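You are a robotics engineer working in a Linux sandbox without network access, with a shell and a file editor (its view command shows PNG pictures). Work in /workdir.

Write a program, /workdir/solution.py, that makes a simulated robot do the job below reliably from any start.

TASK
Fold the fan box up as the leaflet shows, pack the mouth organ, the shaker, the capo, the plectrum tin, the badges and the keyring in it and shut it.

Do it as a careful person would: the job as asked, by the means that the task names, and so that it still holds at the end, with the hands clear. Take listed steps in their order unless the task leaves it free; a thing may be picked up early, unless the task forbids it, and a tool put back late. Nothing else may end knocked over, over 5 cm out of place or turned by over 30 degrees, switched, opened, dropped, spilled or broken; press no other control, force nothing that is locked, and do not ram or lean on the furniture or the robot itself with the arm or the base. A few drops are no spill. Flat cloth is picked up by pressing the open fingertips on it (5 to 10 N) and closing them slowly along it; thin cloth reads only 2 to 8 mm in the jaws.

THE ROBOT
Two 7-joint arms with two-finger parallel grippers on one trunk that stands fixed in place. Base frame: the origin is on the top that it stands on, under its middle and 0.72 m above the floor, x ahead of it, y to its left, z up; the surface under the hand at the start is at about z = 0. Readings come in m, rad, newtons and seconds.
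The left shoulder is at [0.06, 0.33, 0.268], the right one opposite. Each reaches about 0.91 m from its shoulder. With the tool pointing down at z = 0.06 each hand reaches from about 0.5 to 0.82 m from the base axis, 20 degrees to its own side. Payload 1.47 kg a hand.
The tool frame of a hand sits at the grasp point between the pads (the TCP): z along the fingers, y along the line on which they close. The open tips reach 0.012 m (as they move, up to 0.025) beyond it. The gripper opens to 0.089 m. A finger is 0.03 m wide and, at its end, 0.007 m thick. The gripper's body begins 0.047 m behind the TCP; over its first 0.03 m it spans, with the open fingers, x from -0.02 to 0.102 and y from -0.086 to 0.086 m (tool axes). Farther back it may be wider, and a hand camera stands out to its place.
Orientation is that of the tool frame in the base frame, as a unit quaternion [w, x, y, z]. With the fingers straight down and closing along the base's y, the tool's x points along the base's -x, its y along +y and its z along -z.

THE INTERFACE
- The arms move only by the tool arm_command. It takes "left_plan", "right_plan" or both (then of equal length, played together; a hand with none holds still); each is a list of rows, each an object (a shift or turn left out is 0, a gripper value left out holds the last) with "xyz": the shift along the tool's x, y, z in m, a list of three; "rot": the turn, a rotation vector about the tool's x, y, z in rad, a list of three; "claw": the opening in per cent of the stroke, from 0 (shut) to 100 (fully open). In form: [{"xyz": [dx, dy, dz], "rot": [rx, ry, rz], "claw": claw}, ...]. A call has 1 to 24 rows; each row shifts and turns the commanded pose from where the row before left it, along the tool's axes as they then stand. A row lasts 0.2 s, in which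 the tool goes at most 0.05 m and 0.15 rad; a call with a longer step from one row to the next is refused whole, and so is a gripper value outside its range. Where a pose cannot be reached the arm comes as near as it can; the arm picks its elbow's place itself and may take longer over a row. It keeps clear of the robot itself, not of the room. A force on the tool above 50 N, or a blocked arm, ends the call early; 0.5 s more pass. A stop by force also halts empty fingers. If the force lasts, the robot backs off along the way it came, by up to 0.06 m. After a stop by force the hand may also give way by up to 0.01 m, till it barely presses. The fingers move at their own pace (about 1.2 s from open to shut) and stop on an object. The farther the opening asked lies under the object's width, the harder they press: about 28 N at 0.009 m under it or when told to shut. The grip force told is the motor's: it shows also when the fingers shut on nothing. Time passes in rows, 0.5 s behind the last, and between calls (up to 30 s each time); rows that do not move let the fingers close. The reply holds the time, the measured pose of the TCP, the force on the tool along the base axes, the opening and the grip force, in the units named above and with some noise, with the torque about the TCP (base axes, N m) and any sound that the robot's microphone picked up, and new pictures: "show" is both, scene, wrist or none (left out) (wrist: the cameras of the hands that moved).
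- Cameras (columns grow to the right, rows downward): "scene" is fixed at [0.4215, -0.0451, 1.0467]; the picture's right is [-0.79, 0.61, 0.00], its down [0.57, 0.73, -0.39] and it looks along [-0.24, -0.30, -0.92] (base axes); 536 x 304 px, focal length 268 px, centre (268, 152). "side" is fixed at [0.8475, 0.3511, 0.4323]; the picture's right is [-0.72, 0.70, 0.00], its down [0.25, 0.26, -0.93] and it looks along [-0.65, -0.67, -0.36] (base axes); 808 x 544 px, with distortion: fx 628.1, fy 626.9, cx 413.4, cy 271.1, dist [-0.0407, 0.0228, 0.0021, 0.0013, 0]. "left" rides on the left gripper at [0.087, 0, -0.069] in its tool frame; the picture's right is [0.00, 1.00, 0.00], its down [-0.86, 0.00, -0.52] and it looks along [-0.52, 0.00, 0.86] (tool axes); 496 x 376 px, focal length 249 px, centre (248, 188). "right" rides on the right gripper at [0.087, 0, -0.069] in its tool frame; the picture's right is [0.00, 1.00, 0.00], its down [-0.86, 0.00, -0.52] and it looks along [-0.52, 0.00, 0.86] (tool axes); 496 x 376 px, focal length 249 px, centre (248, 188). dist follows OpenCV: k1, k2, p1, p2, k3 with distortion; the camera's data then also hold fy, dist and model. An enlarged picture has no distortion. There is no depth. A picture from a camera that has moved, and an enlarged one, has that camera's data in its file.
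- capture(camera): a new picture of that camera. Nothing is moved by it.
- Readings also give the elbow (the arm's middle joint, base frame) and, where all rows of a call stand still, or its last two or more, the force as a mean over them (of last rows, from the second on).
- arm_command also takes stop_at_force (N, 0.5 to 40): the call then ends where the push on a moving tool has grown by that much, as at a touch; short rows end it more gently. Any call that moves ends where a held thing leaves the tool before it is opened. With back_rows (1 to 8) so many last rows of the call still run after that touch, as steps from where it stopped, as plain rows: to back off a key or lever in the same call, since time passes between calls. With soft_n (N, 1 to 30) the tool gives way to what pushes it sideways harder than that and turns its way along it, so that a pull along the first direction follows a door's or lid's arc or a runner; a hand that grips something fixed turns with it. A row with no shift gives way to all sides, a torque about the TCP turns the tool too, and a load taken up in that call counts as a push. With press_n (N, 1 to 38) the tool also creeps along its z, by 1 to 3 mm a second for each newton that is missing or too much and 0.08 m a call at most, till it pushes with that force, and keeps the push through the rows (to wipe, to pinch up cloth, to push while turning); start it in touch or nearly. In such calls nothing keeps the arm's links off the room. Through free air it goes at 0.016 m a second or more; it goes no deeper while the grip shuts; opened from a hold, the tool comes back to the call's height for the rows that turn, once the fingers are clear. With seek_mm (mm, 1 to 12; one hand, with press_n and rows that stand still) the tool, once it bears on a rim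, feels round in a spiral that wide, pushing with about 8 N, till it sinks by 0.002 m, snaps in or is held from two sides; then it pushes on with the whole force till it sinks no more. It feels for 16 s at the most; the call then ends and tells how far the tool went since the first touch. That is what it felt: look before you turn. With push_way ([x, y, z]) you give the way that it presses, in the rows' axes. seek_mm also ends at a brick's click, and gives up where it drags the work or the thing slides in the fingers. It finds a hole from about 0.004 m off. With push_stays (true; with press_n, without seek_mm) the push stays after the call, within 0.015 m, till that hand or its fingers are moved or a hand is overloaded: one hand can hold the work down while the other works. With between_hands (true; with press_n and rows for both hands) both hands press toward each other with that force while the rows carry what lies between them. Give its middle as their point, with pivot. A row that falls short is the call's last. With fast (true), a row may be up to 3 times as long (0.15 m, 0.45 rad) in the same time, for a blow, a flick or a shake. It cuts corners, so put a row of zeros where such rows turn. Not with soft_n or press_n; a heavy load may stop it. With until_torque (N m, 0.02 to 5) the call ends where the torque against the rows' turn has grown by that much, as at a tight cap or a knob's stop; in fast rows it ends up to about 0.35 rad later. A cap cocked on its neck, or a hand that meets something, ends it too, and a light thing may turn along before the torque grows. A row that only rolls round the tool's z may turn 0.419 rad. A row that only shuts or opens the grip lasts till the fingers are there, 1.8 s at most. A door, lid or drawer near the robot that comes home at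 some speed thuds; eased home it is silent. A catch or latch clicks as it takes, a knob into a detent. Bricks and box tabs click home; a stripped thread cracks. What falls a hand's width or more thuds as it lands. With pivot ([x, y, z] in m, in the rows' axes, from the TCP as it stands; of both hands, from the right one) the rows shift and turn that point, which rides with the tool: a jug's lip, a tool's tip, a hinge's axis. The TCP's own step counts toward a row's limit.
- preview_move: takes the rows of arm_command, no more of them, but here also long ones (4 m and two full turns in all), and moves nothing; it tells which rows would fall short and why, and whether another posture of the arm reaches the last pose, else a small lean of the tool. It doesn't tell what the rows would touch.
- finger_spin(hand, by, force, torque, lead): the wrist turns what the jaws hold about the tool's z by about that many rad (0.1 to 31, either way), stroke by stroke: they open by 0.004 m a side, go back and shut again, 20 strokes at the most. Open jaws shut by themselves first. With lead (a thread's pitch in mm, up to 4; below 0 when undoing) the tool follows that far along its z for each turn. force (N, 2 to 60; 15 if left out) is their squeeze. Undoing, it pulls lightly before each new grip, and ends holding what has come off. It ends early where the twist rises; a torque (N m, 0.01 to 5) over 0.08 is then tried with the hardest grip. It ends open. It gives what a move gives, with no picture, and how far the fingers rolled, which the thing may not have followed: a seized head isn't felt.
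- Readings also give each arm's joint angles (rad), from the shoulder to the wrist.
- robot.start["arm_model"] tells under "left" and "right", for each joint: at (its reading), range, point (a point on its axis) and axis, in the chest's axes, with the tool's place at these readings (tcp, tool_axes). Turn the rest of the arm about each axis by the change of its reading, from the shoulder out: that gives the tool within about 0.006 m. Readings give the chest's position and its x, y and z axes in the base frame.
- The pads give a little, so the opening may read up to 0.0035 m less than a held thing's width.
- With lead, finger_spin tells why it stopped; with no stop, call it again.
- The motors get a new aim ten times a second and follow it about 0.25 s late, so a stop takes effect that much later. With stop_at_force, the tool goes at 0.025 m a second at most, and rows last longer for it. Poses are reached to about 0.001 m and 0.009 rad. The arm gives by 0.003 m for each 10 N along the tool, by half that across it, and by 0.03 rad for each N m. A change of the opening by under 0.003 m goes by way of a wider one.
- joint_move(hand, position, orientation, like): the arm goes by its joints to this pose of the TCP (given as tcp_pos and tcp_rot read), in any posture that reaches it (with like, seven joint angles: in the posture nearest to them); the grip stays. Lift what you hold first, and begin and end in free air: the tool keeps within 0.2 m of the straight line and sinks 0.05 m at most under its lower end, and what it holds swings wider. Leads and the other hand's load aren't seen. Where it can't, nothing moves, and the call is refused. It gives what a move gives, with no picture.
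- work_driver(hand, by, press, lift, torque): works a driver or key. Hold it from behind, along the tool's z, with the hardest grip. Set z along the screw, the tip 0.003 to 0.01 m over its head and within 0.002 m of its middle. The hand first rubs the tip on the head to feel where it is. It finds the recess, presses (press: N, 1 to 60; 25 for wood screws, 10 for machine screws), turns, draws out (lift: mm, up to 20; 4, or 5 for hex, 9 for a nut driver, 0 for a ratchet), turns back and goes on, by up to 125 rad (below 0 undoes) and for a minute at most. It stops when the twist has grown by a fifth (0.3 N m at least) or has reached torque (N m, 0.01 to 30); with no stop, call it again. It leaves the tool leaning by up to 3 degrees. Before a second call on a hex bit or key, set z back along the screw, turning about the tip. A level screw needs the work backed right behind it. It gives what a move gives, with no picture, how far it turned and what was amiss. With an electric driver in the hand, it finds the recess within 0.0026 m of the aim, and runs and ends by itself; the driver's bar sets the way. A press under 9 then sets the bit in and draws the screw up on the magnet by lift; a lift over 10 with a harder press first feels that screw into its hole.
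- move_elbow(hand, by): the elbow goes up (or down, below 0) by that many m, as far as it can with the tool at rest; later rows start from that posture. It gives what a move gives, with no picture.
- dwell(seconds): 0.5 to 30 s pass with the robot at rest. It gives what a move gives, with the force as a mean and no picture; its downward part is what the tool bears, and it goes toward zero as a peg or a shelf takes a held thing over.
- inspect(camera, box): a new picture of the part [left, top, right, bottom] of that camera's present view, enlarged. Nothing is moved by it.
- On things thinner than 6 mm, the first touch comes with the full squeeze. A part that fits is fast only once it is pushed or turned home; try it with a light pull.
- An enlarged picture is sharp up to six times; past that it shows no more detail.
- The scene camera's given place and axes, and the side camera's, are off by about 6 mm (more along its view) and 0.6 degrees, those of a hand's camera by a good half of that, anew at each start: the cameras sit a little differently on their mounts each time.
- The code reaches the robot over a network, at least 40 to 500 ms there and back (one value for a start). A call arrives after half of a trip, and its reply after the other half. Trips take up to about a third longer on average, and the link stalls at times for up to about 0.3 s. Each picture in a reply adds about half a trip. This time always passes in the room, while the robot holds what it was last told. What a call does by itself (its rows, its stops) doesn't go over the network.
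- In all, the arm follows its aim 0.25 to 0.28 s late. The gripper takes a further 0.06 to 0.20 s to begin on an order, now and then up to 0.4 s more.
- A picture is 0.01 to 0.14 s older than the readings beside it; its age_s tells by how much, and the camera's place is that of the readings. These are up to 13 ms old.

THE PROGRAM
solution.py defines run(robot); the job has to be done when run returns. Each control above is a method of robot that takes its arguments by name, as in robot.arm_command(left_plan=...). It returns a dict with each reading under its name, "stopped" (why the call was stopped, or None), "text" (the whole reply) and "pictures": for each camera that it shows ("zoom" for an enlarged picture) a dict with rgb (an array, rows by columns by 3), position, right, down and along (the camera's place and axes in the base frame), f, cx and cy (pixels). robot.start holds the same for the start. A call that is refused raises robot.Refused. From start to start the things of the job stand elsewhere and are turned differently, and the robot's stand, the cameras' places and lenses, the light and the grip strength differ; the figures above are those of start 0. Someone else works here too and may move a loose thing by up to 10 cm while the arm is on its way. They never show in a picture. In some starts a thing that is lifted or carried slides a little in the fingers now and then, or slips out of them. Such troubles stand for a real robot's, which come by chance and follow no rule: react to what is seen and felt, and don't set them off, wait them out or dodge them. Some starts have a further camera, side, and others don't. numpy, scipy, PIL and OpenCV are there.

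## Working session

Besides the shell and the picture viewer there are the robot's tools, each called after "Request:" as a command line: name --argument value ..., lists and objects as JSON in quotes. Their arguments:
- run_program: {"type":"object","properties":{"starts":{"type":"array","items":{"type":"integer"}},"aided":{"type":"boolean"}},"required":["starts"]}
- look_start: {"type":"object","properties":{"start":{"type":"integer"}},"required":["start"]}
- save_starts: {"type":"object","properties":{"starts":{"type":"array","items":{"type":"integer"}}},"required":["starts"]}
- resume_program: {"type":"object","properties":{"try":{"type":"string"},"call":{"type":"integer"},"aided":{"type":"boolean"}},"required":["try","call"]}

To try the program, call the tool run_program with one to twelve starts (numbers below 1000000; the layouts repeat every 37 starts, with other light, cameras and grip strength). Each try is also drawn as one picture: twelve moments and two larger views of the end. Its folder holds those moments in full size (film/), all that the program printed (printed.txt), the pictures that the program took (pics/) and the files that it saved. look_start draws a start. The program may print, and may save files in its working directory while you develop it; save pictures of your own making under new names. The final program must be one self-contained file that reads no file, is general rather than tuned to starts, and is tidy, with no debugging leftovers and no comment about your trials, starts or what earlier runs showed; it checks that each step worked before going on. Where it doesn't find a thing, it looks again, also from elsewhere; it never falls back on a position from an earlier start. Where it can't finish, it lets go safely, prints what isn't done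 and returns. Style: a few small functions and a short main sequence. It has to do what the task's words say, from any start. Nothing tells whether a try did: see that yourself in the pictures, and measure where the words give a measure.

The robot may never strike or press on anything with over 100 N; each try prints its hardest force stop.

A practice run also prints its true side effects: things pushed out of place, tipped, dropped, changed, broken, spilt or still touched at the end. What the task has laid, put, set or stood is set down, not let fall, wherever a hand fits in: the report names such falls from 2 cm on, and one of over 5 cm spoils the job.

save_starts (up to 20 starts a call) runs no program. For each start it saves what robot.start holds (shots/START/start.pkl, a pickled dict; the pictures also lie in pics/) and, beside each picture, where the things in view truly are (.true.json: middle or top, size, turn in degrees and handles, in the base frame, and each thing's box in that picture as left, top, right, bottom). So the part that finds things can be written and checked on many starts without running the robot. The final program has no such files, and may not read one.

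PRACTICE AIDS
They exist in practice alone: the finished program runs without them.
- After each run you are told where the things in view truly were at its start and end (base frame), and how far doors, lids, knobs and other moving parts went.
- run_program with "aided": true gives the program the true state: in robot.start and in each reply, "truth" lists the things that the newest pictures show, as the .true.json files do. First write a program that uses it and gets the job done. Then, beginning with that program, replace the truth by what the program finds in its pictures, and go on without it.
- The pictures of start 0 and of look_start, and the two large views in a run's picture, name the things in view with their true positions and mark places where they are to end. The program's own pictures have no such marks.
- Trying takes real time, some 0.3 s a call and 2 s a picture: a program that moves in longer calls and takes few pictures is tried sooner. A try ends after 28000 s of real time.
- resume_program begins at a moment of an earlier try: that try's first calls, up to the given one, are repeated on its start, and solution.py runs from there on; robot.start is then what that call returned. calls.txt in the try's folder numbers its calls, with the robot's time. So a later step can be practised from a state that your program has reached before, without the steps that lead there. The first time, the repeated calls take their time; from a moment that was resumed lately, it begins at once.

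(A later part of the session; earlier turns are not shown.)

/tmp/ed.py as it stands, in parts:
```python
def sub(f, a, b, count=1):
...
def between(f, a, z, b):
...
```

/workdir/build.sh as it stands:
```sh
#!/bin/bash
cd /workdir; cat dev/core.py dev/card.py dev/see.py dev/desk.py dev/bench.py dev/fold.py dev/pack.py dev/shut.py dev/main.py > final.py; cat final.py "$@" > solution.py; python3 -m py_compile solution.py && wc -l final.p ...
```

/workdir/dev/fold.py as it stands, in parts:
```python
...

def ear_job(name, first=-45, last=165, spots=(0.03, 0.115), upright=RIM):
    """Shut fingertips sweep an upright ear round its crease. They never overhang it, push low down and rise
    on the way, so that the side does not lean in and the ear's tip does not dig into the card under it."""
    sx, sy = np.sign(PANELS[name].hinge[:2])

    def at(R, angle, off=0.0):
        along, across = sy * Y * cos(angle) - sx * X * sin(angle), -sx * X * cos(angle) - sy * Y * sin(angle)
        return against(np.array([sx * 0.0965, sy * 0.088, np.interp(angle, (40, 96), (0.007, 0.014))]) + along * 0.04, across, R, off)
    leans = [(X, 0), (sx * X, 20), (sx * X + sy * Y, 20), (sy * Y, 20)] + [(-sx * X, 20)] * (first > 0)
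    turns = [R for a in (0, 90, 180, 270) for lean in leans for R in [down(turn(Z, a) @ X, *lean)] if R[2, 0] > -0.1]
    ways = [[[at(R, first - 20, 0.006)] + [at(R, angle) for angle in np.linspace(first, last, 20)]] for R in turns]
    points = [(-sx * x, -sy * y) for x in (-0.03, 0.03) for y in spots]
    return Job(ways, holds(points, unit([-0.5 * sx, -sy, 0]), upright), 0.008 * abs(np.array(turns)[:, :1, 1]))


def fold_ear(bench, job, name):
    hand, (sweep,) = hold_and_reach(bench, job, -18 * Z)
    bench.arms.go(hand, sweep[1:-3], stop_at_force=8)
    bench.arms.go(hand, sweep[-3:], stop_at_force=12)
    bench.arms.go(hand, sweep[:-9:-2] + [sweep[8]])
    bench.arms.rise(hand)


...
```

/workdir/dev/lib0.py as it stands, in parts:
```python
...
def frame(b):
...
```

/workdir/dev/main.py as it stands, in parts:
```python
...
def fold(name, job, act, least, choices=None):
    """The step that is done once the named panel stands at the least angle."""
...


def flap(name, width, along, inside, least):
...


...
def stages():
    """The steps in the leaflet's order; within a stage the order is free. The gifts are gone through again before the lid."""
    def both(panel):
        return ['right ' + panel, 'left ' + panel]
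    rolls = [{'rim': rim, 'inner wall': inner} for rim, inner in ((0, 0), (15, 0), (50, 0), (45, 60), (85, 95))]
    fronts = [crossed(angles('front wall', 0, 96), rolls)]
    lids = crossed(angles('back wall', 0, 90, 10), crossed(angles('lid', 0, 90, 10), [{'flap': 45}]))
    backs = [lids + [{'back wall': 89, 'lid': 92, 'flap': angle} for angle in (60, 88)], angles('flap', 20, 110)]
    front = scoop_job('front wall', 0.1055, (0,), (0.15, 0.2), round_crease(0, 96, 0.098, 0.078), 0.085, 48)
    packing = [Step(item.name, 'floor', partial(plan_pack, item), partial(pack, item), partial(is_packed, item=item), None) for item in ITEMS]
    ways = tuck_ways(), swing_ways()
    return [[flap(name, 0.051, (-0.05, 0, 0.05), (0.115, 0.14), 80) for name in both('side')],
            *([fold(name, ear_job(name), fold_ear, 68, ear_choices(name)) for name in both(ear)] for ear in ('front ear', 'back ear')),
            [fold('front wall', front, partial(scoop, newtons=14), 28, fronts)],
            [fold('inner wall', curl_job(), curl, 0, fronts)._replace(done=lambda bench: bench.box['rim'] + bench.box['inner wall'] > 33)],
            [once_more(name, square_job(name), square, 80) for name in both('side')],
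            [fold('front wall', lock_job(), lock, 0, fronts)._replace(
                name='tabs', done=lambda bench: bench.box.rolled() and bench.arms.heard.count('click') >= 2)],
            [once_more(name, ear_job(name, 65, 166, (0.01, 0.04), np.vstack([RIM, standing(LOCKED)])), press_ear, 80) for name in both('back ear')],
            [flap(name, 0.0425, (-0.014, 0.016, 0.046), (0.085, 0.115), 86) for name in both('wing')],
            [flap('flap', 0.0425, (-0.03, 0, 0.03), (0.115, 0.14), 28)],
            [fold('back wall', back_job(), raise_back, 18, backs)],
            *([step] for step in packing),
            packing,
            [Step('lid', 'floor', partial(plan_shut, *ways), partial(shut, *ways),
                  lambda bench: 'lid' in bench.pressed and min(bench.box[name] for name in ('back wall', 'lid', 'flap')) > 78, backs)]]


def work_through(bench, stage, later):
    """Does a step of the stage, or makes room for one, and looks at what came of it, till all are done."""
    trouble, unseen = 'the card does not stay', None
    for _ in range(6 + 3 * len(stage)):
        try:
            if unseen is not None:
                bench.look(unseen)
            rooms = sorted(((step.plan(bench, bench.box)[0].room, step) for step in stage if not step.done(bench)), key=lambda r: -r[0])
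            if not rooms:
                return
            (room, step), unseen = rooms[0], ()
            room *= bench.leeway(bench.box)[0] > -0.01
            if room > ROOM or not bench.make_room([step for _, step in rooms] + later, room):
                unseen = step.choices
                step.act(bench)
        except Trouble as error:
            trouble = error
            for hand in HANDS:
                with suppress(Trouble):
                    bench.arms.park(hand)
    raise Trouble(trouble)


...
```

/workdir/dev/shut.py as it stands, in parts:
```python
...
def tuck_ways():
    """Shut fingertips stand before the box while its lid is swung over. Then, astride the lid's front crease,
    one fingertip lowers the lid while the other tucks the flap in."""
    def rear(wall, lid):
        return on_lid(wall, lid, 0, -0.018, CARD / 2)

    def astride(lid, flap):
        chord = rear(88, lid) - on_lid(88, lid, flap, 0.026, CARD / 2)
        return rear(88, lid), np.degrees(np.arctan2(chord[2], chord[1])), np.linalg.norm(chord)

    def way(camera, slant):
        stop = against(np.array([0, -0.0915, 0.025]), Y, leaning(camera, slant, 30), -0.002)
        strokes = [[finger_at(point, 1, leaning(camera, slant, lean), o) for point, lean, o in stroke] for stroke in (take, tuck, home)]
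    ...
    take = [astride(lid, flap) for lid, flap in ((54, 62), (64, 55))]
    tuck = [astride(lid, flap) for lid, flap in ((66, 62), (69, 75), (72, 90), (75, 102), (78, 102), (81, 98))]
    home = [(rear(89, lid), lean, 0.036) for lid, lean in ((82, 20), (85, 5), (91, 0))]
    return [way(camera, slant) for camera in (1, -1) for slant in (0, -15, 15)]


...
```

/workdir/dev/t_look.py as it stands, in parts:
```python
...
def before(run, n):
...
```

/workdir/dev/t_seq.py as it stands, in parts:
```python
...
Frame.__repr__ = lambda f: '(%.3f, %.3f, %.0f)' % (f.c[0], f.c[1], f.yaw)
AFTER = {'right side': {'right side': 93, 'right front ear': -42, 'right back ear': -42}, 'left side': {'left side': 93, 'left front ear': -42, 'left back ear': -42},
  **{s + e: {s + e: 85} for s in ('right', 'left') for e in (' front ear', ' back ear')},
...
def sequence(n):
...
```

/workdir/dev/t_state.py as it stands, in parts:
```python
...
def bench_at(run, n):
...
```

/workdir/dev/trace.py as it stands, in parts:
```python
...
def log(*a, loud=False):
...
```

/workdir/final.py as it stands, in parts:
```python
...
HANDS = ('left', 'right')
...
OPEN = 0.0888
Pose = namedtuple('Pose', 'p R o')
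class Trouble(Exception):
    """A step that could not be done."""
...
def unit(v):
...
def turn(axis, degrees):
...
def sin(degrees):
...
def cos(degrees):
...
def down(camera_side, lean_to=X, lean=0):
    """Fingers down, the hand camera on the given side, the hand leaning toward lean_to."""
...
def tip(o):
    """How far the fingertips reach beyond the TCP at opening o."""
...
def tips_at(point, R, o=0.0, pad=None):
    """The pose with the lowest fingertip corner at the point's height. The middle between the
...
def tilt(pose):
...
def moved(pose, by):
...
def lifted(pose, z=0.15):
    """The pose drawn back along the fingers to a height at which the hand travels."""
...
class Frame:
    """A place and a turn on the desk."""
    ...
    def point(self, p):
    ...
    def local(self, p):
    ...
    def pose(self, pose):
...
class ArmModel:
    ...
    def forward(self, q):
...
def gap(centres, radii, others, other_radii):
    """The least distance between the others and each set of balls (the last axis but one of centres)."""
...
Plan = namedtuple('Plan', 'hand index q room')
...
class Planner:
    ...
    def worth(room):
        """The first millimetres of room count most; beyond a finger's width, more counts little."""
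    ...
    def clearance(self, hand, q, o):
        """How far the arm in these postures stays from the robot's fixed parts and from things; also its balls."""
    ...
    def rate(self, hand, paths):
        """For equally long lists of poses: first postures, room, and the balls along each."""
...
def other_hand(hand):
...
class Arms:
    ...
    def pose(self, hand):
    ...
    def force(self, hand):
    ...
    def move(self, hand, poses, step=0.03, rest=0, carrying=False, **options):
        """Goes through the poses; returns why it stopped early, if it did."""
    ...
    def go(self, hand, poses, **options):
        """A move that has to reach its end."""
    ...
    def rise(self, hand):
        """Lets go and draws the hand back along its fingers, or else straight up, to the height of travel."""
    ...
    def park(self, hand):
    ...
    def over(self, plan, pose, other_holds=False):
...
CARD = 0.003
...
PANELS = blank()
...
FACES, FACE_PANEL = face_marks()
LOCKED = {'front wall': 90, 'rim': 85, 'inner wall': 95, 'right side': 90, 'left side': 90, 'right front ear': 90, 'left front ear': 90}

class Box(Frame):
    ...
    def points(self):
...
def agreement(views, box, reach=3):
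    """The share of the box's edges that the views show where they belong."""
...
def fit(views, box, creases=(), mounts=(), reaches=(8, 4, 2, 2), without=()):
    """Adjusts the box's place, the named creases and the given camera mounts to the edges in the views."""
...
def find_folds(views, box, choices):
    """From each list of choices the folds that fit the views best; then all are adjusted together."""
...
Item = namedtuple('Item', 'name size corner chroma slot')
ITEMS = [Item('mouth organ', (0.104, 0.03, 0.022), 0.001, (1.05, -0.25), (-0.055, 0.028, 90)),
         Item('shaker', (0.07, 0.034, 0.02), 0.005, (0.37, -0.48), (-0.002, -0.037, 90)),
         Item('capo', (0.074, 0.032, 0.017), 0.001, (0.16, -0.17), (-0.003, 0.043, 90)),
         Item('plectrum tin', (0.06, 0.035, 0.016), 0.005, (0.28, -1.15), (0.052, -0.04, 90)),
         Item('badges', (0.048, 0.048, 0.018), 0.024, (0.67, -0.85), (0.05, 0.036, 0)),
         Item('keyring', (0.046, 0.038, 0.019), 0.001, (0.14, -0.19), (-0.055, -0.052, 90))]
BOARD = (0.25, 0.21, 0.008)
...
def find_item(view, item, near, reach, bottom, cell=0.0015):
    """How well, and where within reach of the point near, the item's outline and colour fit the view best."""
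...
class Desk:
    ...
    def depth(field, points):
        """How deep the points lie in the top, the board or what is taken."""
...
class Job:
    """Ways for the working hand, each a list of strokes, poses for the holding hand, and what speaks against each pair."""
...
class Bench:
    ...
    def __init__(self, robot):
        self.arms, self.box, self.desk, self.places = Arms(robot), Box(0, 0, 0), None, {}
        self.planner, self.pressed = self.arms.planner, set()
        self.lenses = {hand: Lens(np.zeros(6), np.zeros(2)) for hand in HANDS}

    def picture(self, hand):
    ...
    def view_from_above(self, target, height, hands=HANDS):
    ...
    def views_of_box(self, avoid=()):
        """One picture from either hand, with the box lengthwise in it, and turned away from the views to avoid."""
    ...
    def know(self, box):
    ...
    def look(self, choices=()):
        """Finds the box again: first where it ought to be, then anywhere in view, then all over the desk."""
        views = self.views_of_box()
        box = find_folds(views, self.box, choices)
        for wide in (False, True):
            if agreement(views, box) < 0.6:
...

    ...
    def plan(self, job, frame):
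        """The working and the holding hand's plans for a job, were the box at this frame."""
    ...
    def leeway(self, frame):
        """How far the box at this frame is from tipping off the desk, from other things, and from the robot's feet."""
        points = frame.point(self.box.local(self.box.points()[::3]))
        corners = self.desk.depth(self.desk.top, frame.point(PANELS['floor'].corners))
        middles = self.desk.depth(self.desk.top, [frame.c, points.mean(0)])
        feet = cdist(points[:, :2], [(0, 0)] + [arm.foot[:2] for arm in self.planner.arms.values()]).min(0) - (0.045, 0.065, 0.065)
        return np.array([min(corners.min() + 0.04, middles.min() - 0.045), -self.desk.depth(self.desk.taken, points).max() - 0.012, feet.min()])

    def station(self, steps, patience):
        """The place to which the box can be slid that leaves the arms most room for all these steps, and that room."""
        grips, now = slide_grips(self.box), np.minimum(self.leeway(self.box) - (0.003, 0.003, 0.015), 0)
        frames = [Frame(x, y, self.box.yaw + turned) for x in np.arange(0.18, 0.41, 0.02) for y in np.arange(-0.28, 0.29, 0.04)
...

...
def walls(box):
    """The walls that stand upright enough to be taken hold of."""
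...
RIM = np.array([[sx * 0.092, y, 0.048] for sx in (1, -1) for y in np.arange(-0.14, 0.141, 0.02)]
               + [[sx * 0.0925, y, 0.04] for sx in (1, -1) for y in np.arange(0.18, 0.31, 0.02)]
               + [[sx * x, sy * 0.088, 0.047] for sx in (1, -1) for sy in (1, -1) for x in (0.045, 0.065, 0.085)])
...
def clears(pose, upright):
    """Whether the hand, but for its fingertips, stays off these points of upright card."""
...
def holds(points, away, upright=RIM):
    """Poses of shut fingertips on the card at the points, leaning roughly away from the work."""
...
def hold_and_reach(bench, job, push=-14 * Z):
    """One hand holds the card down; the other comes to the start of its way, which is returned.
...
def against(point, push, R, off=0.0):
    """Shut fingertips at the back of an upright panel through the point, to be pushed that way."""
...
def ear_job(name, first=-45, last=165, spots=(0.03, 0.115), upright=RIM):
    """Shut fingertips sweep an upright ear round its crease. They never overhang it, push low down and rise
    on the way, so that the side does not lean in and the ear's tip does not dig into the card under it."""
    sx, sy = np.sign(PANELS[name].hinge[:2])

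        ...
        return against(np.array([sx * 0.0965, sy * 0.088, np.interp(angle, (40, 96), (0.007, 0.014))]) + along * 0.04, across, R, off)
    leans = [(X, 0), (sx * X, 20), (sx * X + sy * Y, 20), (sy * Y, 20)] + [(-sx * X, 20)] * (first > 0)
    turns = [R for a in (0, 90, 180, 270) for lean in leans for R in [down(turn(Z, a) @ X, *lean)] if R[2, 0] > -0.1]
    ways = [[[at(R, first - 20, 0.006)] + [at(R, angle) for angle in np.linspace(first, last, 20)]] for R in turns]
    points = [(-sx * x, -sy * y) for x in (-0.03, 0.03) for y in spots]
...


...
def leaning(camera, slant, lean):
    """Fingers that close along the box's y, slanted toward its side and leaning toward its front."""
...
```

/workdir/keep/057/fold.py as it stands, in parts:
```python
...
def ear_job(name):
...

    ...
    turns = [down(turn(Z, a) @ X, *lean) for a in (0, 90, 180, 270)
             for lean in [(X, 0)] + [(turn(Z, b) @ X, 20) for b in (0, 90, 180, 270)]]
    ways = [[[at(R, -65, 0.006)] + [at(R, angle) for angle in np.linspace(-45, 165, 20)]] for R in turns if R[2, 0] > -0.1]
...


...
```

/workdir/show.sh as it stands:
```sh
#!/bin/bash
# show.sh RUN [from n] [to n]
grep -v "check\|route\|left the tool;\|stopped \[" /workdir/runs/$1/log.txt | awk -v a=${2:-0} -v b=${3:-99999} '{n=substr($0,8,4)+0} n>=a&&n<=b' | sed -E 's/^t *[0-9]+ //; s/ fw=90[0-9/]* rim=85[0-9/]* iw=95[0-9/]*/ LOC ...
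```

```bash
cd /workdir && cat /tmp/ed.py && cat > /tmp/e1.py <<'EOF'
exec(open('/tmp/ed.py').read())
# ears
sub('fold', """    leans = [(X, 0), (sx * X, 20), (sx * X + sy * Y, 20), (sy * Y, 20)] + [(-sx * X, 20)] * (first > 0)
    turns = [R for a in (0, 90, 180, 270) for lean in leans for R in [down(turn(Z, a) @ X, *lean)] if R[2, 0] > -0.1]
""", """    leans = [(sy * Y, 20), (sx * X + sy * Y, 22), (sx * X + 2 * sy * Y, 30)] + [(X, 0), (sx * X, 20), (-sx * X, 20)] * (first > 0)
    turns = [R for a in (0, 90, 180, 270) for lean in leans for R in [down(turn(Z, a) @ X, *lean)] if R[2, 0] > -0.35]
""")
sub('fold', """They never overhang it, push low down and rise
    on the way,""", """They lean away from it, push low down and rise
    on the way,""")
# feet
sub('bench', """        \"\"\"How far the box at this frame is from tipping off the desk, from other things, and from the robot's feet.\"\"\"
""", """        \"\"\"How far the box at this frame is from tipping off the desk and from other things, and how far its
        upright card is from the robot's feet; flat card passes under them.\"\"\"
""")
sub('bench', """        feet = cdist(points[:, :2], [(0, 0)] + [arm.foot[:2] for arm in self.planner.arms.values()]).min(0) - (0.045, 0.065, 0.065)
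        return np.array([min(corners.min() + 0.04, middles.min() - 0.045), -self.desk.depth(self.desk.taken, points).max() - 0.012, feet.min()])
""", """        feet = cdist(points[points[:, 2] > 0.006, :2], [(0, 0)] + [arm.foot[:2] for arm in self.planner.arms.values()]) - (0.045, 0.065, 0.065)
        return np.array([min(corners.min() + 0.04, middles.min() - 0.045), -self.desk.depth(self.desk.taken, points).max() - 0.012, feet.min(initial=1)])
""")
sub('bench', "self.leeway(self.box) - (0.003, 0.003, 0.015)", "self.leeway(self.box) - 0.003")
sub('bench', "        self.planner, self.pressed = self.arms.planner, set()", "        self.planner, self.pressed, self.laid, self.tried = self.arms.planner, set(), set(), []")
sub('bench', """        views = self.views_of_box()
        box = find_folds(views, self.box, choices)
""", """        self.places.clear()
        views = self.views_of_box()
        box = find_folds(views, self.box, choices)
""")
sub('main', """            trouble = error
""", """            trouble, unseen = error, unseen or ()
""")
sub('main', "'lid' in bench.pressed and min(bench.box[name] for name in ('back wall', 'lid', 'flap')) > 78", "'lid' in bench.pressed and bench.box['back wall'] + bench.box['lid'] > 170")
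# lid
sub('shut', "((66, 62), (69, 75), (72, 90), (75, 102), (78, 102), (81, 98))", "((66, 62), (69, 77), (72, 93), (74, 108), (78, 108), (81, 108))")
sub('shut', "np.linalg.norm(chord)\n", "round(np.linalg.norm(chord), 4)\n")
sub('desk', "(-0.055, 0.028, 90)", "(-0.057, 0.028, 90)")
sub('desk', "(-0.003, 0.043, 90)", "(-0.007, 0.043, 90)")
EOF
python3 /tmp/e1.py; cat > dev/pack.py <<'EOF'


# ---------------------------------------------------------------- packing

CLEARLY, FAINTLY = 0.62, 0.4


def in_box(bench, point):
    return (abs(bench.box.local(point)[:2]) < 0.095).all()


def bottom_at(bench, point):
    """The height of what a thing at this point lies on."""
    on_card = cdist([point[:2]], bench.box.points()[:, :2]).min() < 0.012
    return BOARD[2] if bench.desk.depth(bench.desk.board, point) > 0 else CARD * on_card


def spot(bench, view, item, near, reach, least):
    """Notes where the view shows the item, if it fits at least so well; returns the score and the place.
    An item that has not been set down in the box may have fallen on top of the others."""
    bottoms = [bottom_at(bench, near)] + [0.021] * bool(in_box(bench, near) and bench.laid and item not in bench.laid)
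    score, place = max((find_item(view, item, near, reach, bottom) for bottom in bottoms), key=lambda sighting: sighting[0])
    if score > least:
        bench.places[item] = place
    return score, place


def seek(bench, item):
    """Looks for the item on the board, in the box and round them till it is seen clearly; else takes the best sighting."""
    board, box, sightings = bench.desk.middle_of_board, bench.box.c, []
    likely = [box, board] if item in bench.laid else [board, box]
    for target in likely + [(board + box) / 2, board + 0.1 * X, board - 0.1 * Y, board + 0.1 * Y, bench.box.point(0.2 * Y)]:
        view = bench.view_from_above(target, bench.arms.height + 0.08)
        sightings.append({one: spot(bench, view, one, target, 0.2, CLEARLY) for one in ITEMS if one not in bench.places}[item])
        if item in bench.places:
            break
    score, place = max(sightings, key=lambda sighting: sighting[0])
    if score < FAINTLY:
        raise Trouble('the %s is not to be seen' % item.name)
    bench.places[item] = place
    return place


def slot_of(item, frame, flip=0):
    return Frame(*frame.point([*item.slot[:2], 0])[:2], frame.yaw + item.slot[2] + flip)


def is_packed(bench, item):
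    """Whether the item has been set down and lies in its slot, out of the way of the lid's wings and flap."""
    place = bench.places.get(item) or seek(bench, item)
    middle = bench.box.local(place.c)[:2]
    extent = abs(turn(Z, place.yaw - bench.box.yaw)[:2, :2]) @ (np.array(item.size[:2]) / 2 - item.corner) + item.corner
    return item in bench.laid and np.linalg.norm(middle - item.slot[:2]) < 0.014 and (abs(middle - (0, 0.004)) + extent < (0.081, 0.086)).all()


def aloft(pose):
    """The pose straight above, at the height at which an item is carried over the walls."""
    return Pose(np.r_[pose.p[:2], 0.095], pose.R, pose.o)


def fits_in(pose, upright):
    """Whether the hand, with its fingers, gets to the pose and away again without touching this upright card."""
    fingers = [(x, y * (pose.o / 2 + 0.006), tip(pose.o) - z) for x in (-0.01, 0.01) for y in (-1, 1) for z in np.arange(0.005, 0.06, 0.01)]
    return (gap(pose.p + np.array(fingers) @ pose.R.T, 0.007, upright, 0.002) > 0
            and all(clears(one, upright) for one in (pose, aloft(pose), lifted(pose, 0.09), lifted(pose, 0.15))))


def pack_ways(bench, item, frame):
    """Pairs of poses at which the item is taken and set down, and what speaks against each."""
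    (length, width, _), place, ways, costs = item.size, bench.places[item], [], []
    upright, bottom = frame.point(bench.box.local([p for p in bench.box.points() if p[2] > 0.01])), bottom_at(bench, place.c)
    if in_box(bench, place.c):
        place = Frame(*frame.point(bench.box.local(place.c))[:2], place.yaw + frame.yaw - bench.box.yaw)
    shifts, turns = ([0], (0, 45, 90, 135)) if length == width else (np.array([0, -0.35, 0.35]) * (length - 0.02), [0])
    for shift, camera, slant in product(shifts, (1, -1), (0, -12, 12, -22, 22, -32, 32)):
        grips = [tips_at(np.array([shift, 0, 0.004]), leaning(camera, slant, lean), width) for lean in (0, -10, 10)]
        puts = [slot_of(item, frame, flip).pose(moved(grips[0], CARD * Z)) for flip in (0, 180) if grips[0].R[2, 0] > -0.45]
        blocked = [not fits_in(put, upright) for put in puts]
        for turned, grip in product(turns, grips):
            take = Frame(*place.c[:2], place.yaw + turned).pose(moved(grip, bottom * Z))
            cost = 0.08 * tilt(grips[0]) + 0.3 * abs(shift) + 0.1 * abs(grip.R[2, 1]) + 0.1 * (not fits_in(take, upright))
            cost += 0.01 * sum(np.linalg.norm(take.p - before.p) < 0.007 and take.R[:, 0] @ before.R[:, 0] > 0.99 for before in bench.tried)
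            ways += [(take, put) for put in puts]
            costs += [cost + one for one in blocked]
    return ways, np.array(costs)


def plan_pack(item, bench, frame):
    """The plan for taking the item, and the postures through which it is carried to the box."""
    if item not in bench.places:
        return Plan(None, None, None, 1.0), None
    planner, (ways, costs), best = bench.planner, pack_ways(bench, item, frame), []
    things, lid = planner.things, [[*frame.point(p), 0.01] for p in bench.box.local(bench.box.points()[::3]) if p[2] > 0.06]
    planner.things, o = np.vstack([bench.desk.sheet_balls, *lid]), item.size[1] + 0.016
    for hand in HANDS:
        (first, taking, *_), (last, putting, *_) = (
            planner.rate(hand, [[one._replace(o=o) for one in (aloft(pose), pose, lifted(pose))] for pose in poses]) for poses in zip(*ways))
        postures = np.linspace(first, last, 11)
        carrying = planner.clearance(hand, postures.reshape(-1, 7), np.full(postures.size // 7, o))[0].reshape(11, -1).min(0)
        room = np.min([taking, putting, carrying], 0) - (costs >= 1)
        score = planner.worth(room) - costs - 0.001 * abs(last - first)[:, 6]
        best.append((score.max(), Plan(hand, score.argmax(), first[score.argmax()], room[score.argmax()]), postures[:, score.argmax()]))
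    planner.things = things
    return max(best, key=lambda b: b[0])[1:]


def take_up(bench, item, plan):
    """Looks once more from close above the item and grips it; returns the poses for taking it and setting it down."""
    arms, hand, before, (take, _) = bench.arms, plan.hand, bench.places[item], pack_ways(bench, item, bench.box)[0][plan.index]
    arms.park(other_hand(hand))
    arms.over(plan, take._replace(o=OPEN))
    arms.go(hand, lifted(take)._replace(o=None))
    score, place = spot(bench, bench.picture(hand), item, before.c, 0.05, CLEARLY)
    if score < FAINTLY or np.linalg.norm(place.c - before.c) > 0.02:
        raise Trouble('the %s has been moved' % item.name)
    bench.places[item] = Frame(*place.c[:2], before.yaw + (place.yaw - before.yaw + 90) % 180 - 90)
    (take, put), o = pack_ways(bench, item, bench.box)[0][plan.index], item.size[1] + (0.01 if in_box(bench, place.c) else 0.018)
    bench.tried.append(take)
    bench.laid.discard(item)
    arms.grip(hand, o)
    arms.go(hand, lifted(take, take.p[2] + (0.06 if in_box(bench, place.c) else 0.03))._replace(o=o))
    if arms.move(hand, take._replace(o=o), stop_at_force=6):
        arms.shift(hand, 0.002 * Z)
    if arms.aim[hand].p[2] > take.p[2] + 0.024 or abs(arms.grip(hand, 0) - item.size[1]) > 0.007:
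        arms.grip(hand, o)
        raise Trouble('the fingers missed the %s' % item.name)
    return take, put


def set_down(arms, hand, pose):
    """Lowers the held item till it bears on something; tells whether that is at the pose's height."""
    why = arms.move(hand, moved(pose, -0.002 * Z), carrying=True, stop_at_force=4)
    if 'left the tool' in (why or '') or arms.pose(hand).o < 0.012:
        raise Trouble('an item has slipped from the %s hand' % hand)
    return arms.pose(hand).p[2] < pose.p[2] + 0.012


def pack(item, bench):
    """Carries the item to its slot; if the box has been moved or the slot is taken, it is brought back."""
    arms, (plan, postures) = bench.arms, plan_pack(item, bench, bench.box)
    hand, (take, put) = plan.hand, (pose._replace(o=None) for pose in take_up(bench, item, plan))
    arc = [Pose(p, R, None) for p, R in zip(*bench.planner.arms[hand].forward(postures[1:-1])[:2])]
    way = [aloft(pose) for pose in (take, *arc, put)]
    try:
        arms.go(hand, way, carrying=True)
        if agreement([bench.picture(hand)], bench.box, 8) < 0.5 or not set_down(arms, hand, put):
            arms.go(hand, way[::-1], carrying=True)
            set_down(arms, hand, take)
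            raise Trouble('the slot for the %s is not free' % item.name)
    finally:
        arms.grip(hand, max(arms.pose(hand).o, item.size[1] - 0.002) + 0.008)
    bench.laid.add(item)
    arms.rise(hand)
    view = bench.picture(hand)
    box = fit([view], bench.box, reaches=(8, 4, 2))
    if agreement([view], box) < 0.6:
        raise Trouble('the box has been moved')
    bench.know(box)
    bench.places = {}
    for one in bench.laid:
        spot(bench, view, one, slot_of(one, box).c, 0.02, 0.5)
EOF
./build.sh dev/trace.py; cat > /tmp/seqall.py <<'EOF'
exec(open('/workdir/dev/t_state.py').read())
_bench_of = bench_of
def bench_of(n):
    runs = sorted(glob.glob('/workdir/runs/06[1-9]_start%d' % n))
    runs = [r for r in runs if glob.glob(r + '/00[0-4]?_state.pkl')]
    if not runs: return _bench_of(n)
    run = os.path.basename(runs[-1]); first = int(os.path.basename(sorted(glob.glob(runs[-1] + '/*_state.pkl'))[0])[:4])
    b = bench_at(run, first)
    for it in ITEMS:
        t = b.truth.get(it.name)
        if t: b.places[it] = Frame(*t['centre'][:2], t['yaw'])
    return b
for n in sys.argv[1:]: sequence(int(n))
EOF
(OMP_NUM_THREADS=1 OPENBLAS_NUM_THREADS=1 python3 /tmp/seqall.py 10 5 18 9 4 > /tmp/s1.txt 2>&1 &  OMP_NUM_THREADS=1 OPENBLAS_NUM_THREADS=1 python3 /tmp/seqall.py 11 15 7 1 3 > /tmp/s2.txt 2>&1; wait); cat /tmp/s1.txt /tmp/s2.txt | sed -E 's/right /r/g; s/left /l/g; s/front ear/fe/g; s/back ear/be/g; s/0\.0([0-9][0-9])/\1/g' | cut -c1-250
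```

```text
def sub(f, a, b, count=1):
    p='/workdir/dev/%s.py'%f; s=open(p).read()
    assert s.count(a)>=1, (f, a)
    assert count!=1 or s.count(a)==1, ('multiple', f, a)
    open(p,'w').write(s.replace(a,b))
def between(f, a, z, b):
    p='/workdir/dev/%s.py'%f; s=open(p).read()
    i=s.index(a); j=s.index(z,i) if z else len(s)
    open(p,'w').write(s[:i]+b+s[j:])
1639 final.py
Still running in the background as job /tmp/bash_jobs.1000/015acdb0d111 (pid 10684).
```

```bash
sleep 120; cat /tmp/s1.txt /tmp/s2.txt | sed -E 's/right /r/g; s/left /l/g; s/front ear/fe/g; s/back ear/be/g; s/0\.0([0-9][0-9])/\1/g' | cut -c1-250
```

```text
start 10 (0.210, 0.159, 166) | lside 15 | 
   (-25) SLIDE (0.220, 0.200, 116) 29s | rside 20 | rfe 34 | 
   (-21) SLIDE (0.180, 0.160, 136) 8s | lfe 21 | 
   (03) SLIDE (0.200, -0.120, 26) 16s | rbe 24 | 
   (-57) SLIDE (0.280, -0.200, 16) 15s | lbe 14 | front wall 24 | inner wall 16 | 
   (02) SLIDE (0.260, -80, 26) 12s | lside 47 | rside 24 | tabs 22 | rbe 38 | 
   (13) SLIDE (0.280, -80, 16) 18s | lbe 23 | 
   (14) SLIDE (0.280, -0.240, 16) 37s | rwing 19 | 
   (-13) SLIDE (0.260, -40, 6) 39s | lwing 19 | flap 24 | 
   (02) SLIDE (0.300, 40, -4) 14s | back wall 21 | 
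   (-24) SLIDE (0.280, 80, 26) 43s | mouth organ 27 | shaker 16 | capo 21 | plectrum tin 17 | 
   (-02) SLIDE (0.260, 40, 36) 58s | badges 21 | keyring 17 | capo 43 | mouth organ 21 | badges 21 | keyring 17 | shaker 15 | 
   (08) SLIDE (0.280, 80, 66) 35s | plectrum tin 25 | 
   (-54) SLIDE (0.260, 40, 16) 3s | lid 16 
   slides 13 time 434
start 5 (0.303, 0.155, 46) | lside 44 | rside 36 | lfe 46 | rfe 36 | 
   (-17) SLIDE (0.400, 80, 46) 2s | rbe 50 | lbe 37 | front wall 44 | inner wall 75 | rside 84 | lside 76 | tabs 53 | rbe 46 | lbe 39 | lwing 23 | rwing 20 | 
   (-27) SLIDE (0.400, 80, 26) 2s | flap 25 | back wall 33 | mouth organ 44 | shaker 43 | capo 61 | plectrum tin 88 | badges 39 | keyring 55 | plectrum tin 88 | capo 61 | keyring 55 | mouth organ 44 | shaker 43 | badges 39 | lid 22 
   slides 2 time 32
start 18 (0.161, -0.131, 7) | 
   (06) SLIDE (0.280, -0.120, 7) 6s | rside 26 | lside 23 | rfe 35 | 
   (-89) SLIDE (0.260, 00, 67) 4s | lfe 67 | 
   (-35) SLIDE (0.260, 40, 177) 3s | lbe 62 | 
   (-14) SLIDE (0.240, 40, 287) 3s | rbe 36 | 
   (-31) SLIDE (0.280, 40, 357) 1s | front wall 23 | inner wall 73 | rside 96 | lside 39 | tabs 22 | rbe 35 | lbe 23 | 
   (12) SLIDE (0.280, -0.160, 357) 10s | rwing 23 | lwing 23 | flap 27 | 
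   (-03) SLIDE (0.300, 40, 357) 4s | back wall 21 | mouth organ 32 | shaker 62 | capo 45 | plectrum tin 60 | badges 33 | keyring 60 | shaker 62 | keyring 60 | plectrum tin 60 | capo 45 | badges 33 | mouth organ 32 | lid 16 
   slides 7 time 70
start 9 (0.230, -81, 22) | 
   (15) SLIDE (0.320, 00, 22) 1s | rside 31 | lside 31 | rfe 42 | 
   (-01) SLIDE (0.300, 80, 82) 6s | lfe 36 | 
   (-06) SLIDE (0.320, 80, 142) 4s | lbe 30 | 
   (-02) SLIDE (0.300, 80, 252) 4s | rbe 67 | 
   (-03) SLIDE (0.320, 80, 342) 1s | front wall 33 | inner wall 59 | rside 96 | lside 85 | 
   (-10) SLIDE (0.340, 00, 352) 1s | tabs 37 | lbe 41 | rbe 38 | 
   (15) SLIDE (0.320, -0.160, 352) 1s | rwing 23 | lwing 23 | flap 38 | 
   (-07) SLIDE (0.340, 00, 362) 4s | back wall 20 | mouth organ 32 | shaker 62 | capo 55 | plectrum tin 25 | badges 33 | keyring 52 | shaker 62 | capo 55 | keyring 52 | badges 33 | mouth organ 32 | plectrum tin 25 | lid 16 
   slides 8 time 50
start 11 (0.256, 14, 9) | 
   (-04) SLIDE (0.320, 00, 9) 1s | rside 30 | lside 27 | rfe 51 | 
   (-08) SLIDE (0.320, 80, 69) 4s | lfe 38 | 
   (02) SLIDE (0.320, 80, 139) 4s | lbe 26 | 
   (-04) SLIDE (0.320, -40, 89) 4s | rbe 25 | front wall 44 | inner wall 20 | lside 92 | rside 91 | 
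   (-0.116) SLIDE (0.320, 00, 69) 3s | tabs 23 | lbe 27 | rbe 20 | 
   (02) SLIDE (0.280, -0.160, -21) 4s | lwing 23 | rwing 22 | flap 38 | 
   (-05) SLIDE (0.340, 00, -11) 2s | back wall 22 | mouth organ 29 | shaker 46 | capo 29 | plectrum tin 60 | badges 33 | keyring 53 | plectrum tin 60 | keyring 53 | shaker 46 | badges 33 | capo 29 | mouth organ 29 | lid 22 
   slides 7 time 61
start 15 (66, 0.158, 177) | 
   (12) SLIDE (0.340, -0.160, 177) 8s | rside 21 | lside 20 | rfe 18 | 
   (-09) SLIDE (0.260, -80, 177) 5s | lfe 40 | lbe 29 | 
   (-99) SLIDE (0.360, 0.120, 177) 5s | rbe 20 | front wall 43 | inner wall 25 | rside 86 | 
   (03) SLIDE (0.340, 40, 187) 2s | lside 26 | tabs 34 | rbe 46 | lbe 38 | rwing 25 | 
   (06) SLIDE (0.340, 40, 177) 13s | lwing 19 | flap 31 | back wall 16 | mouth organ 52 | shaker 62 | capo 51 | plectrum tin 57 | badges 25 | keyring 36 | shaker 62 | plectrum tin 57 | mouth organ 52 | capo 51 | keyring 36 | badges 25 | lid 16 
   slides 5 time 82
start 7 (0.295, 0.227, 34) | lside 44 | rside 32 | lfe 42 | 
   (08) SLIDE (0.380, 0.120, 54) 5s | rfe 58 | rbe 27 | lbe 27 | front wall 41 | inner wall 61 | rside 73 | lside 38 | tabs 40 | rbe 62 | lbe 32 | rwing 16 | lwing 15 | 
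   (-80) SLIDE (0.380, 0.120, 34) 29s | 
   (10) SLIDE (0.180, 0.120, -76) 16s | flap 41 | 
   (05) SLIDE (0.360, 0.120, -76) 2s | back wall 27 | mouth organ 36 | shaker 57 | capo 61 | plectrum tin 65 | badges 33 | keyring 69 | keyring 69 | plectrum tin 65 | capo 61 | shaker 57 | mouth organ 36 | badges 33 | 
   (-0.300) SLIDE (0.400, 0.120, -26) 2s | lid 18 
   slides 5 time 86
start 1 (0.261, 0.194, 38) | lside 31 | rside 21 | lfe 41 | rfe 23 | 
   (-20) SLIDE (0.360, 00, 48) 1s | lbe 31 | rbe 27 | front wall 44 | inner wall 79 | rside 90 | 
   (15) SLIDE (0.340, 40, 48) 1s | lside 52 | tabs 57 | rbe 57 | lbe 53 | 
   (03) SLIDE (0.300, 00, -12) 9s | rwing 19 | lwing 18 | flap 38 | back wall 19 | mouth organ 37 | shaker 45 | capo 61 | plectrum tin 25 | badges 41 | keyring 27 | capo 61 | shaker 45 | badges 41 | mouth organ 37 | keyring 27 | plectrum tin 25 | 
   (04) SLIDE (0.360, 80, -12) 0s | lid 22 
   slides 4 time 39
start 3 (0.212, 0.113, 8) | 
   (15) SLIDE (0.360, 0.120, 8) 1s | rside 44 | lside 44 | rfe 48 | 
   (13) SLIDE (0.360, 0.120, 48) 5s | lfe 56 | rbe 31 | 
   (03) SLIDE (0.360, 80, 68) 2s | lbe 34 | front wall 44 | inner wall 44 | lside 74 | rside 73 | 
   (-39) SLIDE (0.360, 40, 58) 1s | tabs 46 | rbe 54 | lbe 32 | 
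   (05) SLIDE (0.300, 00, -12) 8s | lwing 20 | rwing 19 | flap 38 | back wall 23 | mouth organ 58 | shaker 20 | capo 36 | plectrum tin 67 | badges 33 | keyring 71 | keyring 71 | plectrum tin 67 | mouth organ 58 | capo 36 | badges 33 | shaker 20 | 
   (04) SLIDE (0.360, 40, -12) 0s | lid 22 
   slides 6 time 46
```

```bash
cd /workdir && cat > /tmp/a.py <<'EOF'
exec(open('/workdir/dev/t_state.py').read())
src = open('/workdir/dev/fold.py').read(); src = src[src.index('def ear_job'):src.index('def fold_ear')]
b = bench_at('063_start11', 150); print(b.box, b.box['left side'])
def job_with(leans, name, cams='(0, 90, 180, 270)'):
    s = re.sub(r'leans = .*', 'leans = ' + leans, src).replace('(0, 90, 180, 270)', cams); ns = dict(globals()); exec(s, ns); return ns['ear_job'](name)
for name in ('left front ear', 'left back ear'):
  for leans in ('[(X, 0)]', '[(sy * Y, 14)]', '[(sy * Y, 20)]', '[(sy * Y - 0.5 * sx * X, 20)]'):
    job = job_with(leans, name); print(name, leans)
    for yaw in (-20, 0, 20):
        print('  %3d' % yaw, ' | '.join(' '.join('%3.0f%s%d' % (max(-9, 1000 * p.room), p.hand[0], p.index) for y in (-0.16, -0.08, 0, 0.08, 0.16) for p in [b.plan(job, Frame(x, y, yaw))[0]]) for x in (0.28, 0.34)))
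EOF
OMP_NUM_THREADS=1 python3 /tmp/a.py
```

```text
(0.302, 0.005, 10) 94.2838675188034
left front ear [(X, 0)]
  -20  -9l0  -1l2  -9l1  -6r1  19r2 |  -9l1  11l0  28r0  40r0  42r0
    0  -9l0  -9l1  -2l2  -5l1  20r0 |  -9l3  -9l2  21r2  44r0  68r0
   20  -9l1  -9l3  -1l0  45r0  36r3 |  -9l3  -9l2  26r2  39r0  40r0
left front ear [(sy * Y, 14)]
  -20  -9l1  -9l0  -9l0  -9l3   3l2 |  -9l3  -9l1   8l1  17l0  14r2
    0  -9l2  -9l1  -9l3  -7l3   2r0 |  -9l3  -9l0  -9l0  -1l2  13r2
   20  -9r3  -9l3  -1l0  10r0  20r0 |  -9l3  -0l0  10r0  24r0  32r0
left front ear [(sy * Y, 20)]
  -20  -9l3  -9l0  -9l0  -9l3  -4l0 |  -9l1  -9l1  -1l0  18l0  20l2
    0  -9l2  -9l0  -9l1  -6l1  -0l0 |  -9l1  -9l0  -9l0  -9r1   4r0
   20  -9l0  -9l1  -1l3   4r0  16r0 |  -9r0  -0l0  13r0  23r0  27r0
left front ear [(sy * Y - 0.5 * sx * X, 20)]
  -20  -9l1  -9l1  -9l0  -8l1   5l0 |  -9l1  -9l3  -3l0  -1r0   7r2
    0  -9l1  -9l0  -1l2   6r0   9r0 |  -9l0  -9l2  10r1  26r0  32r0
   20  -9r0  -6l3  -0r0  42r0  46r0 |  -9r3  10r2  44r0  40r0  44r0
left back ear [(X, 0)]
  -20  36l1  44l0  -1r0  -9r1  -9r3 |  34l2  39l0  27l2  -9r2  -9r1
    0  20l0  -5r1  -2r2  -9r3  -9r0 |  35l0  44l0  21l0  -9r2  -9r3
   20  19l0  -6l3  -9r1  -1r0  -9r0 |  35l0  36l0  28l0  11r2  -9r3
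left back ear [(sy * Y, 14)]
  -20  20l0  10l0  -1r0  -9r1  -9l1 |  32l0  24l0  10l0  -0r0  -9l0
    0   2l0  -7r1  -9r3  -9r3  -9r2 |  13l2  -1r2  -9r0  -9r0  -9r3
   20   3r0  -9r1  -9r0  -9r0  -9r3 |  14l0  17r0   8r3  -9r3  -9r3
left back ear [(sy * Y, 20)]
  -20  16l0   4l0  -1r1  -9r1  -9r1 |  27l0  23l0  13l0  -0r0  -9l0
    0  -0r0  -6r1  -9r3  -9r0  -9r2 |   4l0  -9l1  -9r0  -9r0  -9r1
   20  -4r0  -9r1  -9r0  -9r0  -9r3 |  20r2  18r0  -0r0  -9r3  -9r3
left back ear [(sy * Y - 0.5 * sx * X, 20)]
  -20  46l0  42l0  -0l0  -5r1  -9r3 |  34l0  40l0  44l0  10l0  -2l0
    0   9l0   6l0  -1r0  -9r0  -9r3 |  32l0  26l0  10l1  -9r2  -9r1
   20   5r0  -8r3  -9r0  -9r3  -9r3 |   7l0  -1l0  -3r0  -9r3  -9r1
```

```bash
cd /workdir && cat > /tmp/e2.py <<'EOF'
exec(open('/tmp/ed.py').read())
between('fold', 'def ear_job', 'def fold_ear', '''def ear_job(name, first=-45, last=165, spots=(0.03, 0.115), upright=RIM):
    """Shut fingertips sweep an upright ear round its crease. They lean away from it or meet it with their narrow
    side, so that they push low down, the side does not lean in and the ear's tip does not dig into the card under it."""
    sx, sy = np.sign(PANELS[name].hinge[:2])

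    def behind(angle):
        return sx * X * cos(angle) + sy * Y * sin(angle)

    def at(R, angle, off=0.0):
        point = np.array([sx * 0.0965, sy * 0.088, np.interp(angle, (40, 96), (0.007, 0.014))]) + 0.04 * behind(angle + 90)
        return against(point, -behind(angle), R, off)
    turns = [down(side * behind(30), behind(40), 7) for side in (1, -1)] + [down(side, sy * Y, 20) for side in (X, -X)]
    turns += [down(side, *lean) for side in (X, -X, Y, -Y) for lean in ((X, 0), (-sx * X, 20))] * (first > 0)
    ways = [[[at(R, first - 20, 0.006)] + [at(R, angle) for angle in np.linspace(first, last, 20)]] for R in turns]
    points = [(-sx * x, -sy * y) for x in (-0.03, 0.03) for y in spots]
    return Job(ways, holds(points, unit([-0.5 * sx, -sy, 0]), upright), 0.008 * abs(np.array(turns)[:, :1, 1]))


''')
EOF
python3 /tmp/e2.py; ./build.sh dev/trace.py; cat > /tmp/a.py <<'EOF'
exec(open('/workdir/dev/t_state.py').read())
b = bench_at('063_start11', 150); print(b.box, b.box['left side'])
for name in ('left front ear', 'left back ear'):
    job = ear_job(name); print(name)
    for yaw in (-20, 0, 20):
        print('  %3d' % yaw, ' | '.join(' '.join('%3.0f%s%d' % (max(-9, 1000 * p.room), p.hand[0], p.index) for y in (-0.16, -0.08, 0, 0.08, 0.16) for p in [b.plan(job, Frame(x, y, yaw))[0]]) for x in (0.28, 0.34)))
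EOF
OMP_NUM_THREADS=1 python3 /tmp/a.py; for r in 9 11 18 3; do echo == $r; ./show.sh 063_start$r 100 230 | grep "STAGE\| box\|plan\|TROUB" | head -9 | cut -c1-120; done
```

```text
1642 final.py
(0.302, 0.005, 10) 94.2838675188034
left front ear
  -20  -9l1  -9l0  -9r1  -9r2   4r1 |  -9l0  -0l0  24l1  18r1  44r1
    0  -9l0  -9l1  10l0  -2r0  -0l2 |  -9l1  -9l1   1l0  29r1  40r1
   20  -9l0  -9l2  -1l1  20r1  29r1 |  -9r2  -0l2  13r2  26r1  35r1
left back ear
  -20  29l1  21l1  -1r1  -9r2  -9r1 |  27l2  26l1  13l2  -0r2  -9l2
    0  -0r2  -2l0  10r0  -9r1  -9r0 |  31l1  29l1   1r0  -9r1  -9r1
   20   4l1  -9l2  -9l1  -9r1  -9r1 |  31l1  18l1  24r1   0r1  -9r1
== 9
n104 box (0.319, 0.041, 2.0) a0.90 err [-0.3 -1. ] 0.0 ls=91/90 lfe=-42/-41 lbe=-42/-41
n104 plan r 12 76 room 0.036
n149 box (0.318, 0.040, 1.3) a0.95 err [-0.2 -0.1] 0.3 rs=93/93 rfe=-41/-41 rbe=-40/-41 ls=91/90 lfe=-41/-41 lbe=-44
n149 STAGE ['r front ear', 'l front ear']
n149 plan r 0 23 room 0.073
n171 box (0.319, 0.041, 1.3) a0.94 err [ 1. -0.2] 0.3/88 rfe=82/84 rbe=-41/-41 ls=89/89 lfe=-42/-41 lbe=-44
n171 plan r 0 19 room 0.037
n185 TROUBLE the r hand was stopped row 11 the force on the tool changed by as much
n193 box (0.336, 0.053, 5.3) a0.93 err [ 0.1 -0.9] 0.3/88 rfe=84/84 rbe=-40/-41 ls=93/92 lfe=6/8 lbe=-42/-41
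== 11
n131 box (0.301, 0.005, 9.7) a0.88 err [0.7 0.3] -0.3 rs=95/94 rfe=-42/-42 rbe=-42/-42 ls=94/93 lfe=-41/-42 lbe=-45
n131 STAGE ['r front ear', 'l front ear']
n131 plan r 0 23 room 0.049
n153 box (0.299, 0.006, 8.8) a0.89 err [1.4 0.2] -0.2 rs=89/88 rfe=86/87 rbe=-42/-42 ls=94/93 lfe=-41/-42 lbe=-45
n168 box (0.342, 0.000, 9.0) a0.83 err [1.9 0.2] -0.0 rs=92/90 rfe=85/87 rbe=-41/-42 ls=94/93 lfe=-42/-42 lbe=-45
n168 plan r 8 19 room 0.026
n184 TROUBLE the r hand was stopped row 9 the force on the tool changed by as much
n192 box (0.351, 0.005, 11.1) a0.82 err [1.9 0.2] 0.1 rs=92/90 rfe=85/87 rbe=-41/-42 ls=94/93 lfe=2/5 lbe=-45
n192 plan r 0 54 room 0.037
== 18
n101 box (0.299, 0.040, -0.7) a0.94 err [-0.2 -0. ] 0.3 rs=91/90 rfe=-42/-42 rbe=-42/-43
n101 plan r 15 56 room 0.019
n146 box (0.299, 0.041, -0.5) a0.97 err [-0.5 0.1] 0.5 rs=92/90 rfe=-43/-42 rbe=-42/-42 ls=94/93 lfe=-44 lbe=-46/-42
n146 STAGE ['r front ear', 'l front ear']
n146 plan r 0 23 room 0.068
n160 TROUBLE the r hand was stopped row 11 the force on the tool changed by as much
n168 box (0.283, 0.048, -4.6) a0.94 err [-1.4 0.2] 0.4 rs=92/93 rfe=-2/5 rbe=-41/-42 ls=95/93 lfe=-44 lbe=-45/-42
n168 plan r 6 31 room 0.057
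n191 box (0.283, 0.049, -4.8) a0.95 err [-0.6 0.2] 0.2 rfe=85/85 rbe=-42/-42 ls=94/93 lfe=-44 lbe=-45/-42
== 3
n104 box (0.340, 0.080, -10.8) a0.97 err [ 0.3 -1.8] 0.2 ls=91/90 lfe=-42/-42 lbe=-46/-42
n104 plan l 6 50 room 0.039
n148 box (0.340, 0.080, -10.8) a0.97 err [ 0.1 -0.9] 0.2 rs=93/94 rfe=-42/-42 rbe=-41/-42 ls=92/90 lfe=-44 lbe=-45/-42
n148 STAGE ['r front ear', 'l front ear']
n148 plan r 0 23 room 0.062
n163 TROUBLE the r hand was stopped row 11 the force on the tool changed by as much
n171 box (0.327, 0.087, -14.0) a0.98 err [-0.8 -1.1] 0.0 rs=93/93 rfe=4/6 rbe=-42/-42 ls=92/90 lfe=-45 lbe=-45/-42
n171 plan r 0 19 room 0.033
n186 TROUBLE the r hand was stopped row 10 the force on the tool changed by as much
```

```bash
cd /workdir && cat > /tmp/p.py <<'EOF'
_ear_job = ear_job
def ear_job(name, *a):
    job = _ear_job(name, *a)
    if not a: job.costs[2:] += 1
    return job
def fold_ear(bench, job, name):
    hand, (sweep,) = hold_and_reach(bench, job, -18 * Z)
    out = []
    try:
        for k, pose in enumerate(sweep[1:]):
            bench.arms.go(hand, pose, stop_at_force=10, rest=2); f = bench.box.R.T @ bench.arms.force(hand)
            out.append('%d:%.1f/%.1f' % (-45 + 210 * k / 19, np.linalg.norm(f[:2]), f[2]))
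    finally: log(name, *out)
    bench.arms.go(hand, sweep[:-9:-2] + [sweep[8]])
    bench.arms.rise(hand)
EOF
python3 dev/mkresume.py 063_start9 171 1 2 /tmp/p.py
```

```text
1642 final.py
```

Request:
resume_program --try "063_start9" --call 171 --aided true

```text
start 9: the program ran to its end; ended at 591 s after 161 calls; force stops 0; side effects: none; picture: runs/064_start9/film.png
truly, at the start (base frame, m): fan box middle [0.231, -0.08, 0.002], turned 22.0 degrees; mouth organ middle [0.274, -0.486, 0.019], turned 167.0 degrees; fan box inside top [0.23, -0.078, 0.003], turned 22.0 degrees; shaker middle [0.232, -0.64, 0.018], turned 168.0 degrees; capo middle [0.253, -0.563, 0.017], turned 163.0 degrees; plectrum tin middle [0.168, -0.457, 0.016], turned 162.0 degrees; badges middle [0.126, -0.612, 0.017], turned 165.0 degrees; keyring middle [0.147, -0.534, 0.018], turned 169.0 degrees; fan box right side middle [0.345, -0.035, 0.002], turned to 0.0 degrees (shut 90.0, open 0.0); fan box right front ear middle [0.388, -0.144, 0.002], turned to -0.0 degrees (shut 90.0, open 0.0); fan box right back ear middle [0.301, 0.074, 0.002], turned to 0.0 degrees (shut 90.0, open 0.0); fan box front wall middle [0.274, -0.189, 0.002], turned to -0.0 degrees (shut 90.0, open 0.0); fan box wall top middle [0.285, -0.216, 0.002], turned to -0.0 degrees (shut 90.0, open 0.0); fan box inner wall middle [0.296, -0.242, 0.002], turned to 0.0 degrees (shut 90.0, open 0.0); fan box back wall middle [0.188, 0.029, 0.002], turned to -0.0 degrees (shut 90.0, open 0.0); gift board middle [0.209, -0.551, 0.004], turned 165.0 degrees
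truly, at the end (base frame, m): fan box middle [0.319, 0.041, 0.002], turned 21.0 degrees; mouth organ middle [0.274, -0.486, 0.019], turned 167.0 degrees; fan box inside top [0.319, 0.042, 0.003], turned 21.0 degrees; shaker middle [0.232, -0.64, 0.018], turned 168.0 degrees; capo middle [0.253, -0.563, 0.017], turned 163.0 degrees; plectrum tin middle [0.168, -0.457, 0.016], turned 162.0 degrees; badges middle [0.126, -0.612, 0.017], turned 165.0 degrees; keyring middle [0.147, -0.534, 0.018], turned 169.0 degrees; fan box left front ear middle [0.286, -0.07, 0.03], turned to 84.9 degrees (shut 90.0, open 0.0); fan box left side middle [0.226, 0.004, 0.027], turned to 82.9 degrees (shut 90.0, open 0.0); fan box right back ear middle [0.352, 0.151, 0.029], turned to 85.3 degrees (shut 90.0, open 0.0); fan box right front ear middle [0.417, -0.019, 0.03], turned to 84.3 degrees (shut 90.0, open 0.0); fan box front wall middle [0.362, -0.069, 0.002], turned to 0.0 degrees (shut 90.0, open 0.0); fan box wall top middle [0.373, -0.095, 0.002], turned to 0.9 degrees (shut 90.0, open 0.0); fan box left back ear middle [0.22, 0.099, 0.03], turned to 85.8 degrees (shut 90.0, open 0.0); fan box right side middle [0.411, 0.077, 0.027], turned to 84.9 degrees (shut 90.0, open 0.0)
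truly, parts that move: fan box right side turns from 90 (shut) to 0 (open) degrees: 0 at the start, 0 to 160.9 on the way, 84.9 at the end; fan box right front ear turns from 90 (shut) to 0 (open) degrees: -0 at the start, -78.2 to 164 on the way, 84.3 at the end; fan box right back ear turns from 90 (shut) to 0 (open) degrees: 0 at the start, -78.1 to 155.5 on the way, 85.3 at the end; fan box front wall turns from 90 (shut) to 0 (open) degrees: -0 at the start, -0.7 to 0.1 on the way, 0 at the end; fan box wall top turns from 90 (shut) to 0 (open) degrees: -0 at the start, -0 to 1.1 on the way, 0.9 at the end; fan box inner wall turns from 90 (shut) to 0 (open) degrees: 0 at the start, 0 to 0.1 on the way, 0.1 at the end; fan box back wall turns from 90 (shut) to 0 (open) degrees: -0 at the start, -0.2 to 0.2 on the way, 0 at the end; fan box right lid wing turns from 90 (shut) to 0 (open) degrees: 0 at the start, 0 to 0.1 on the way, 0.1 at the end
t 590 n332 END real 695
```

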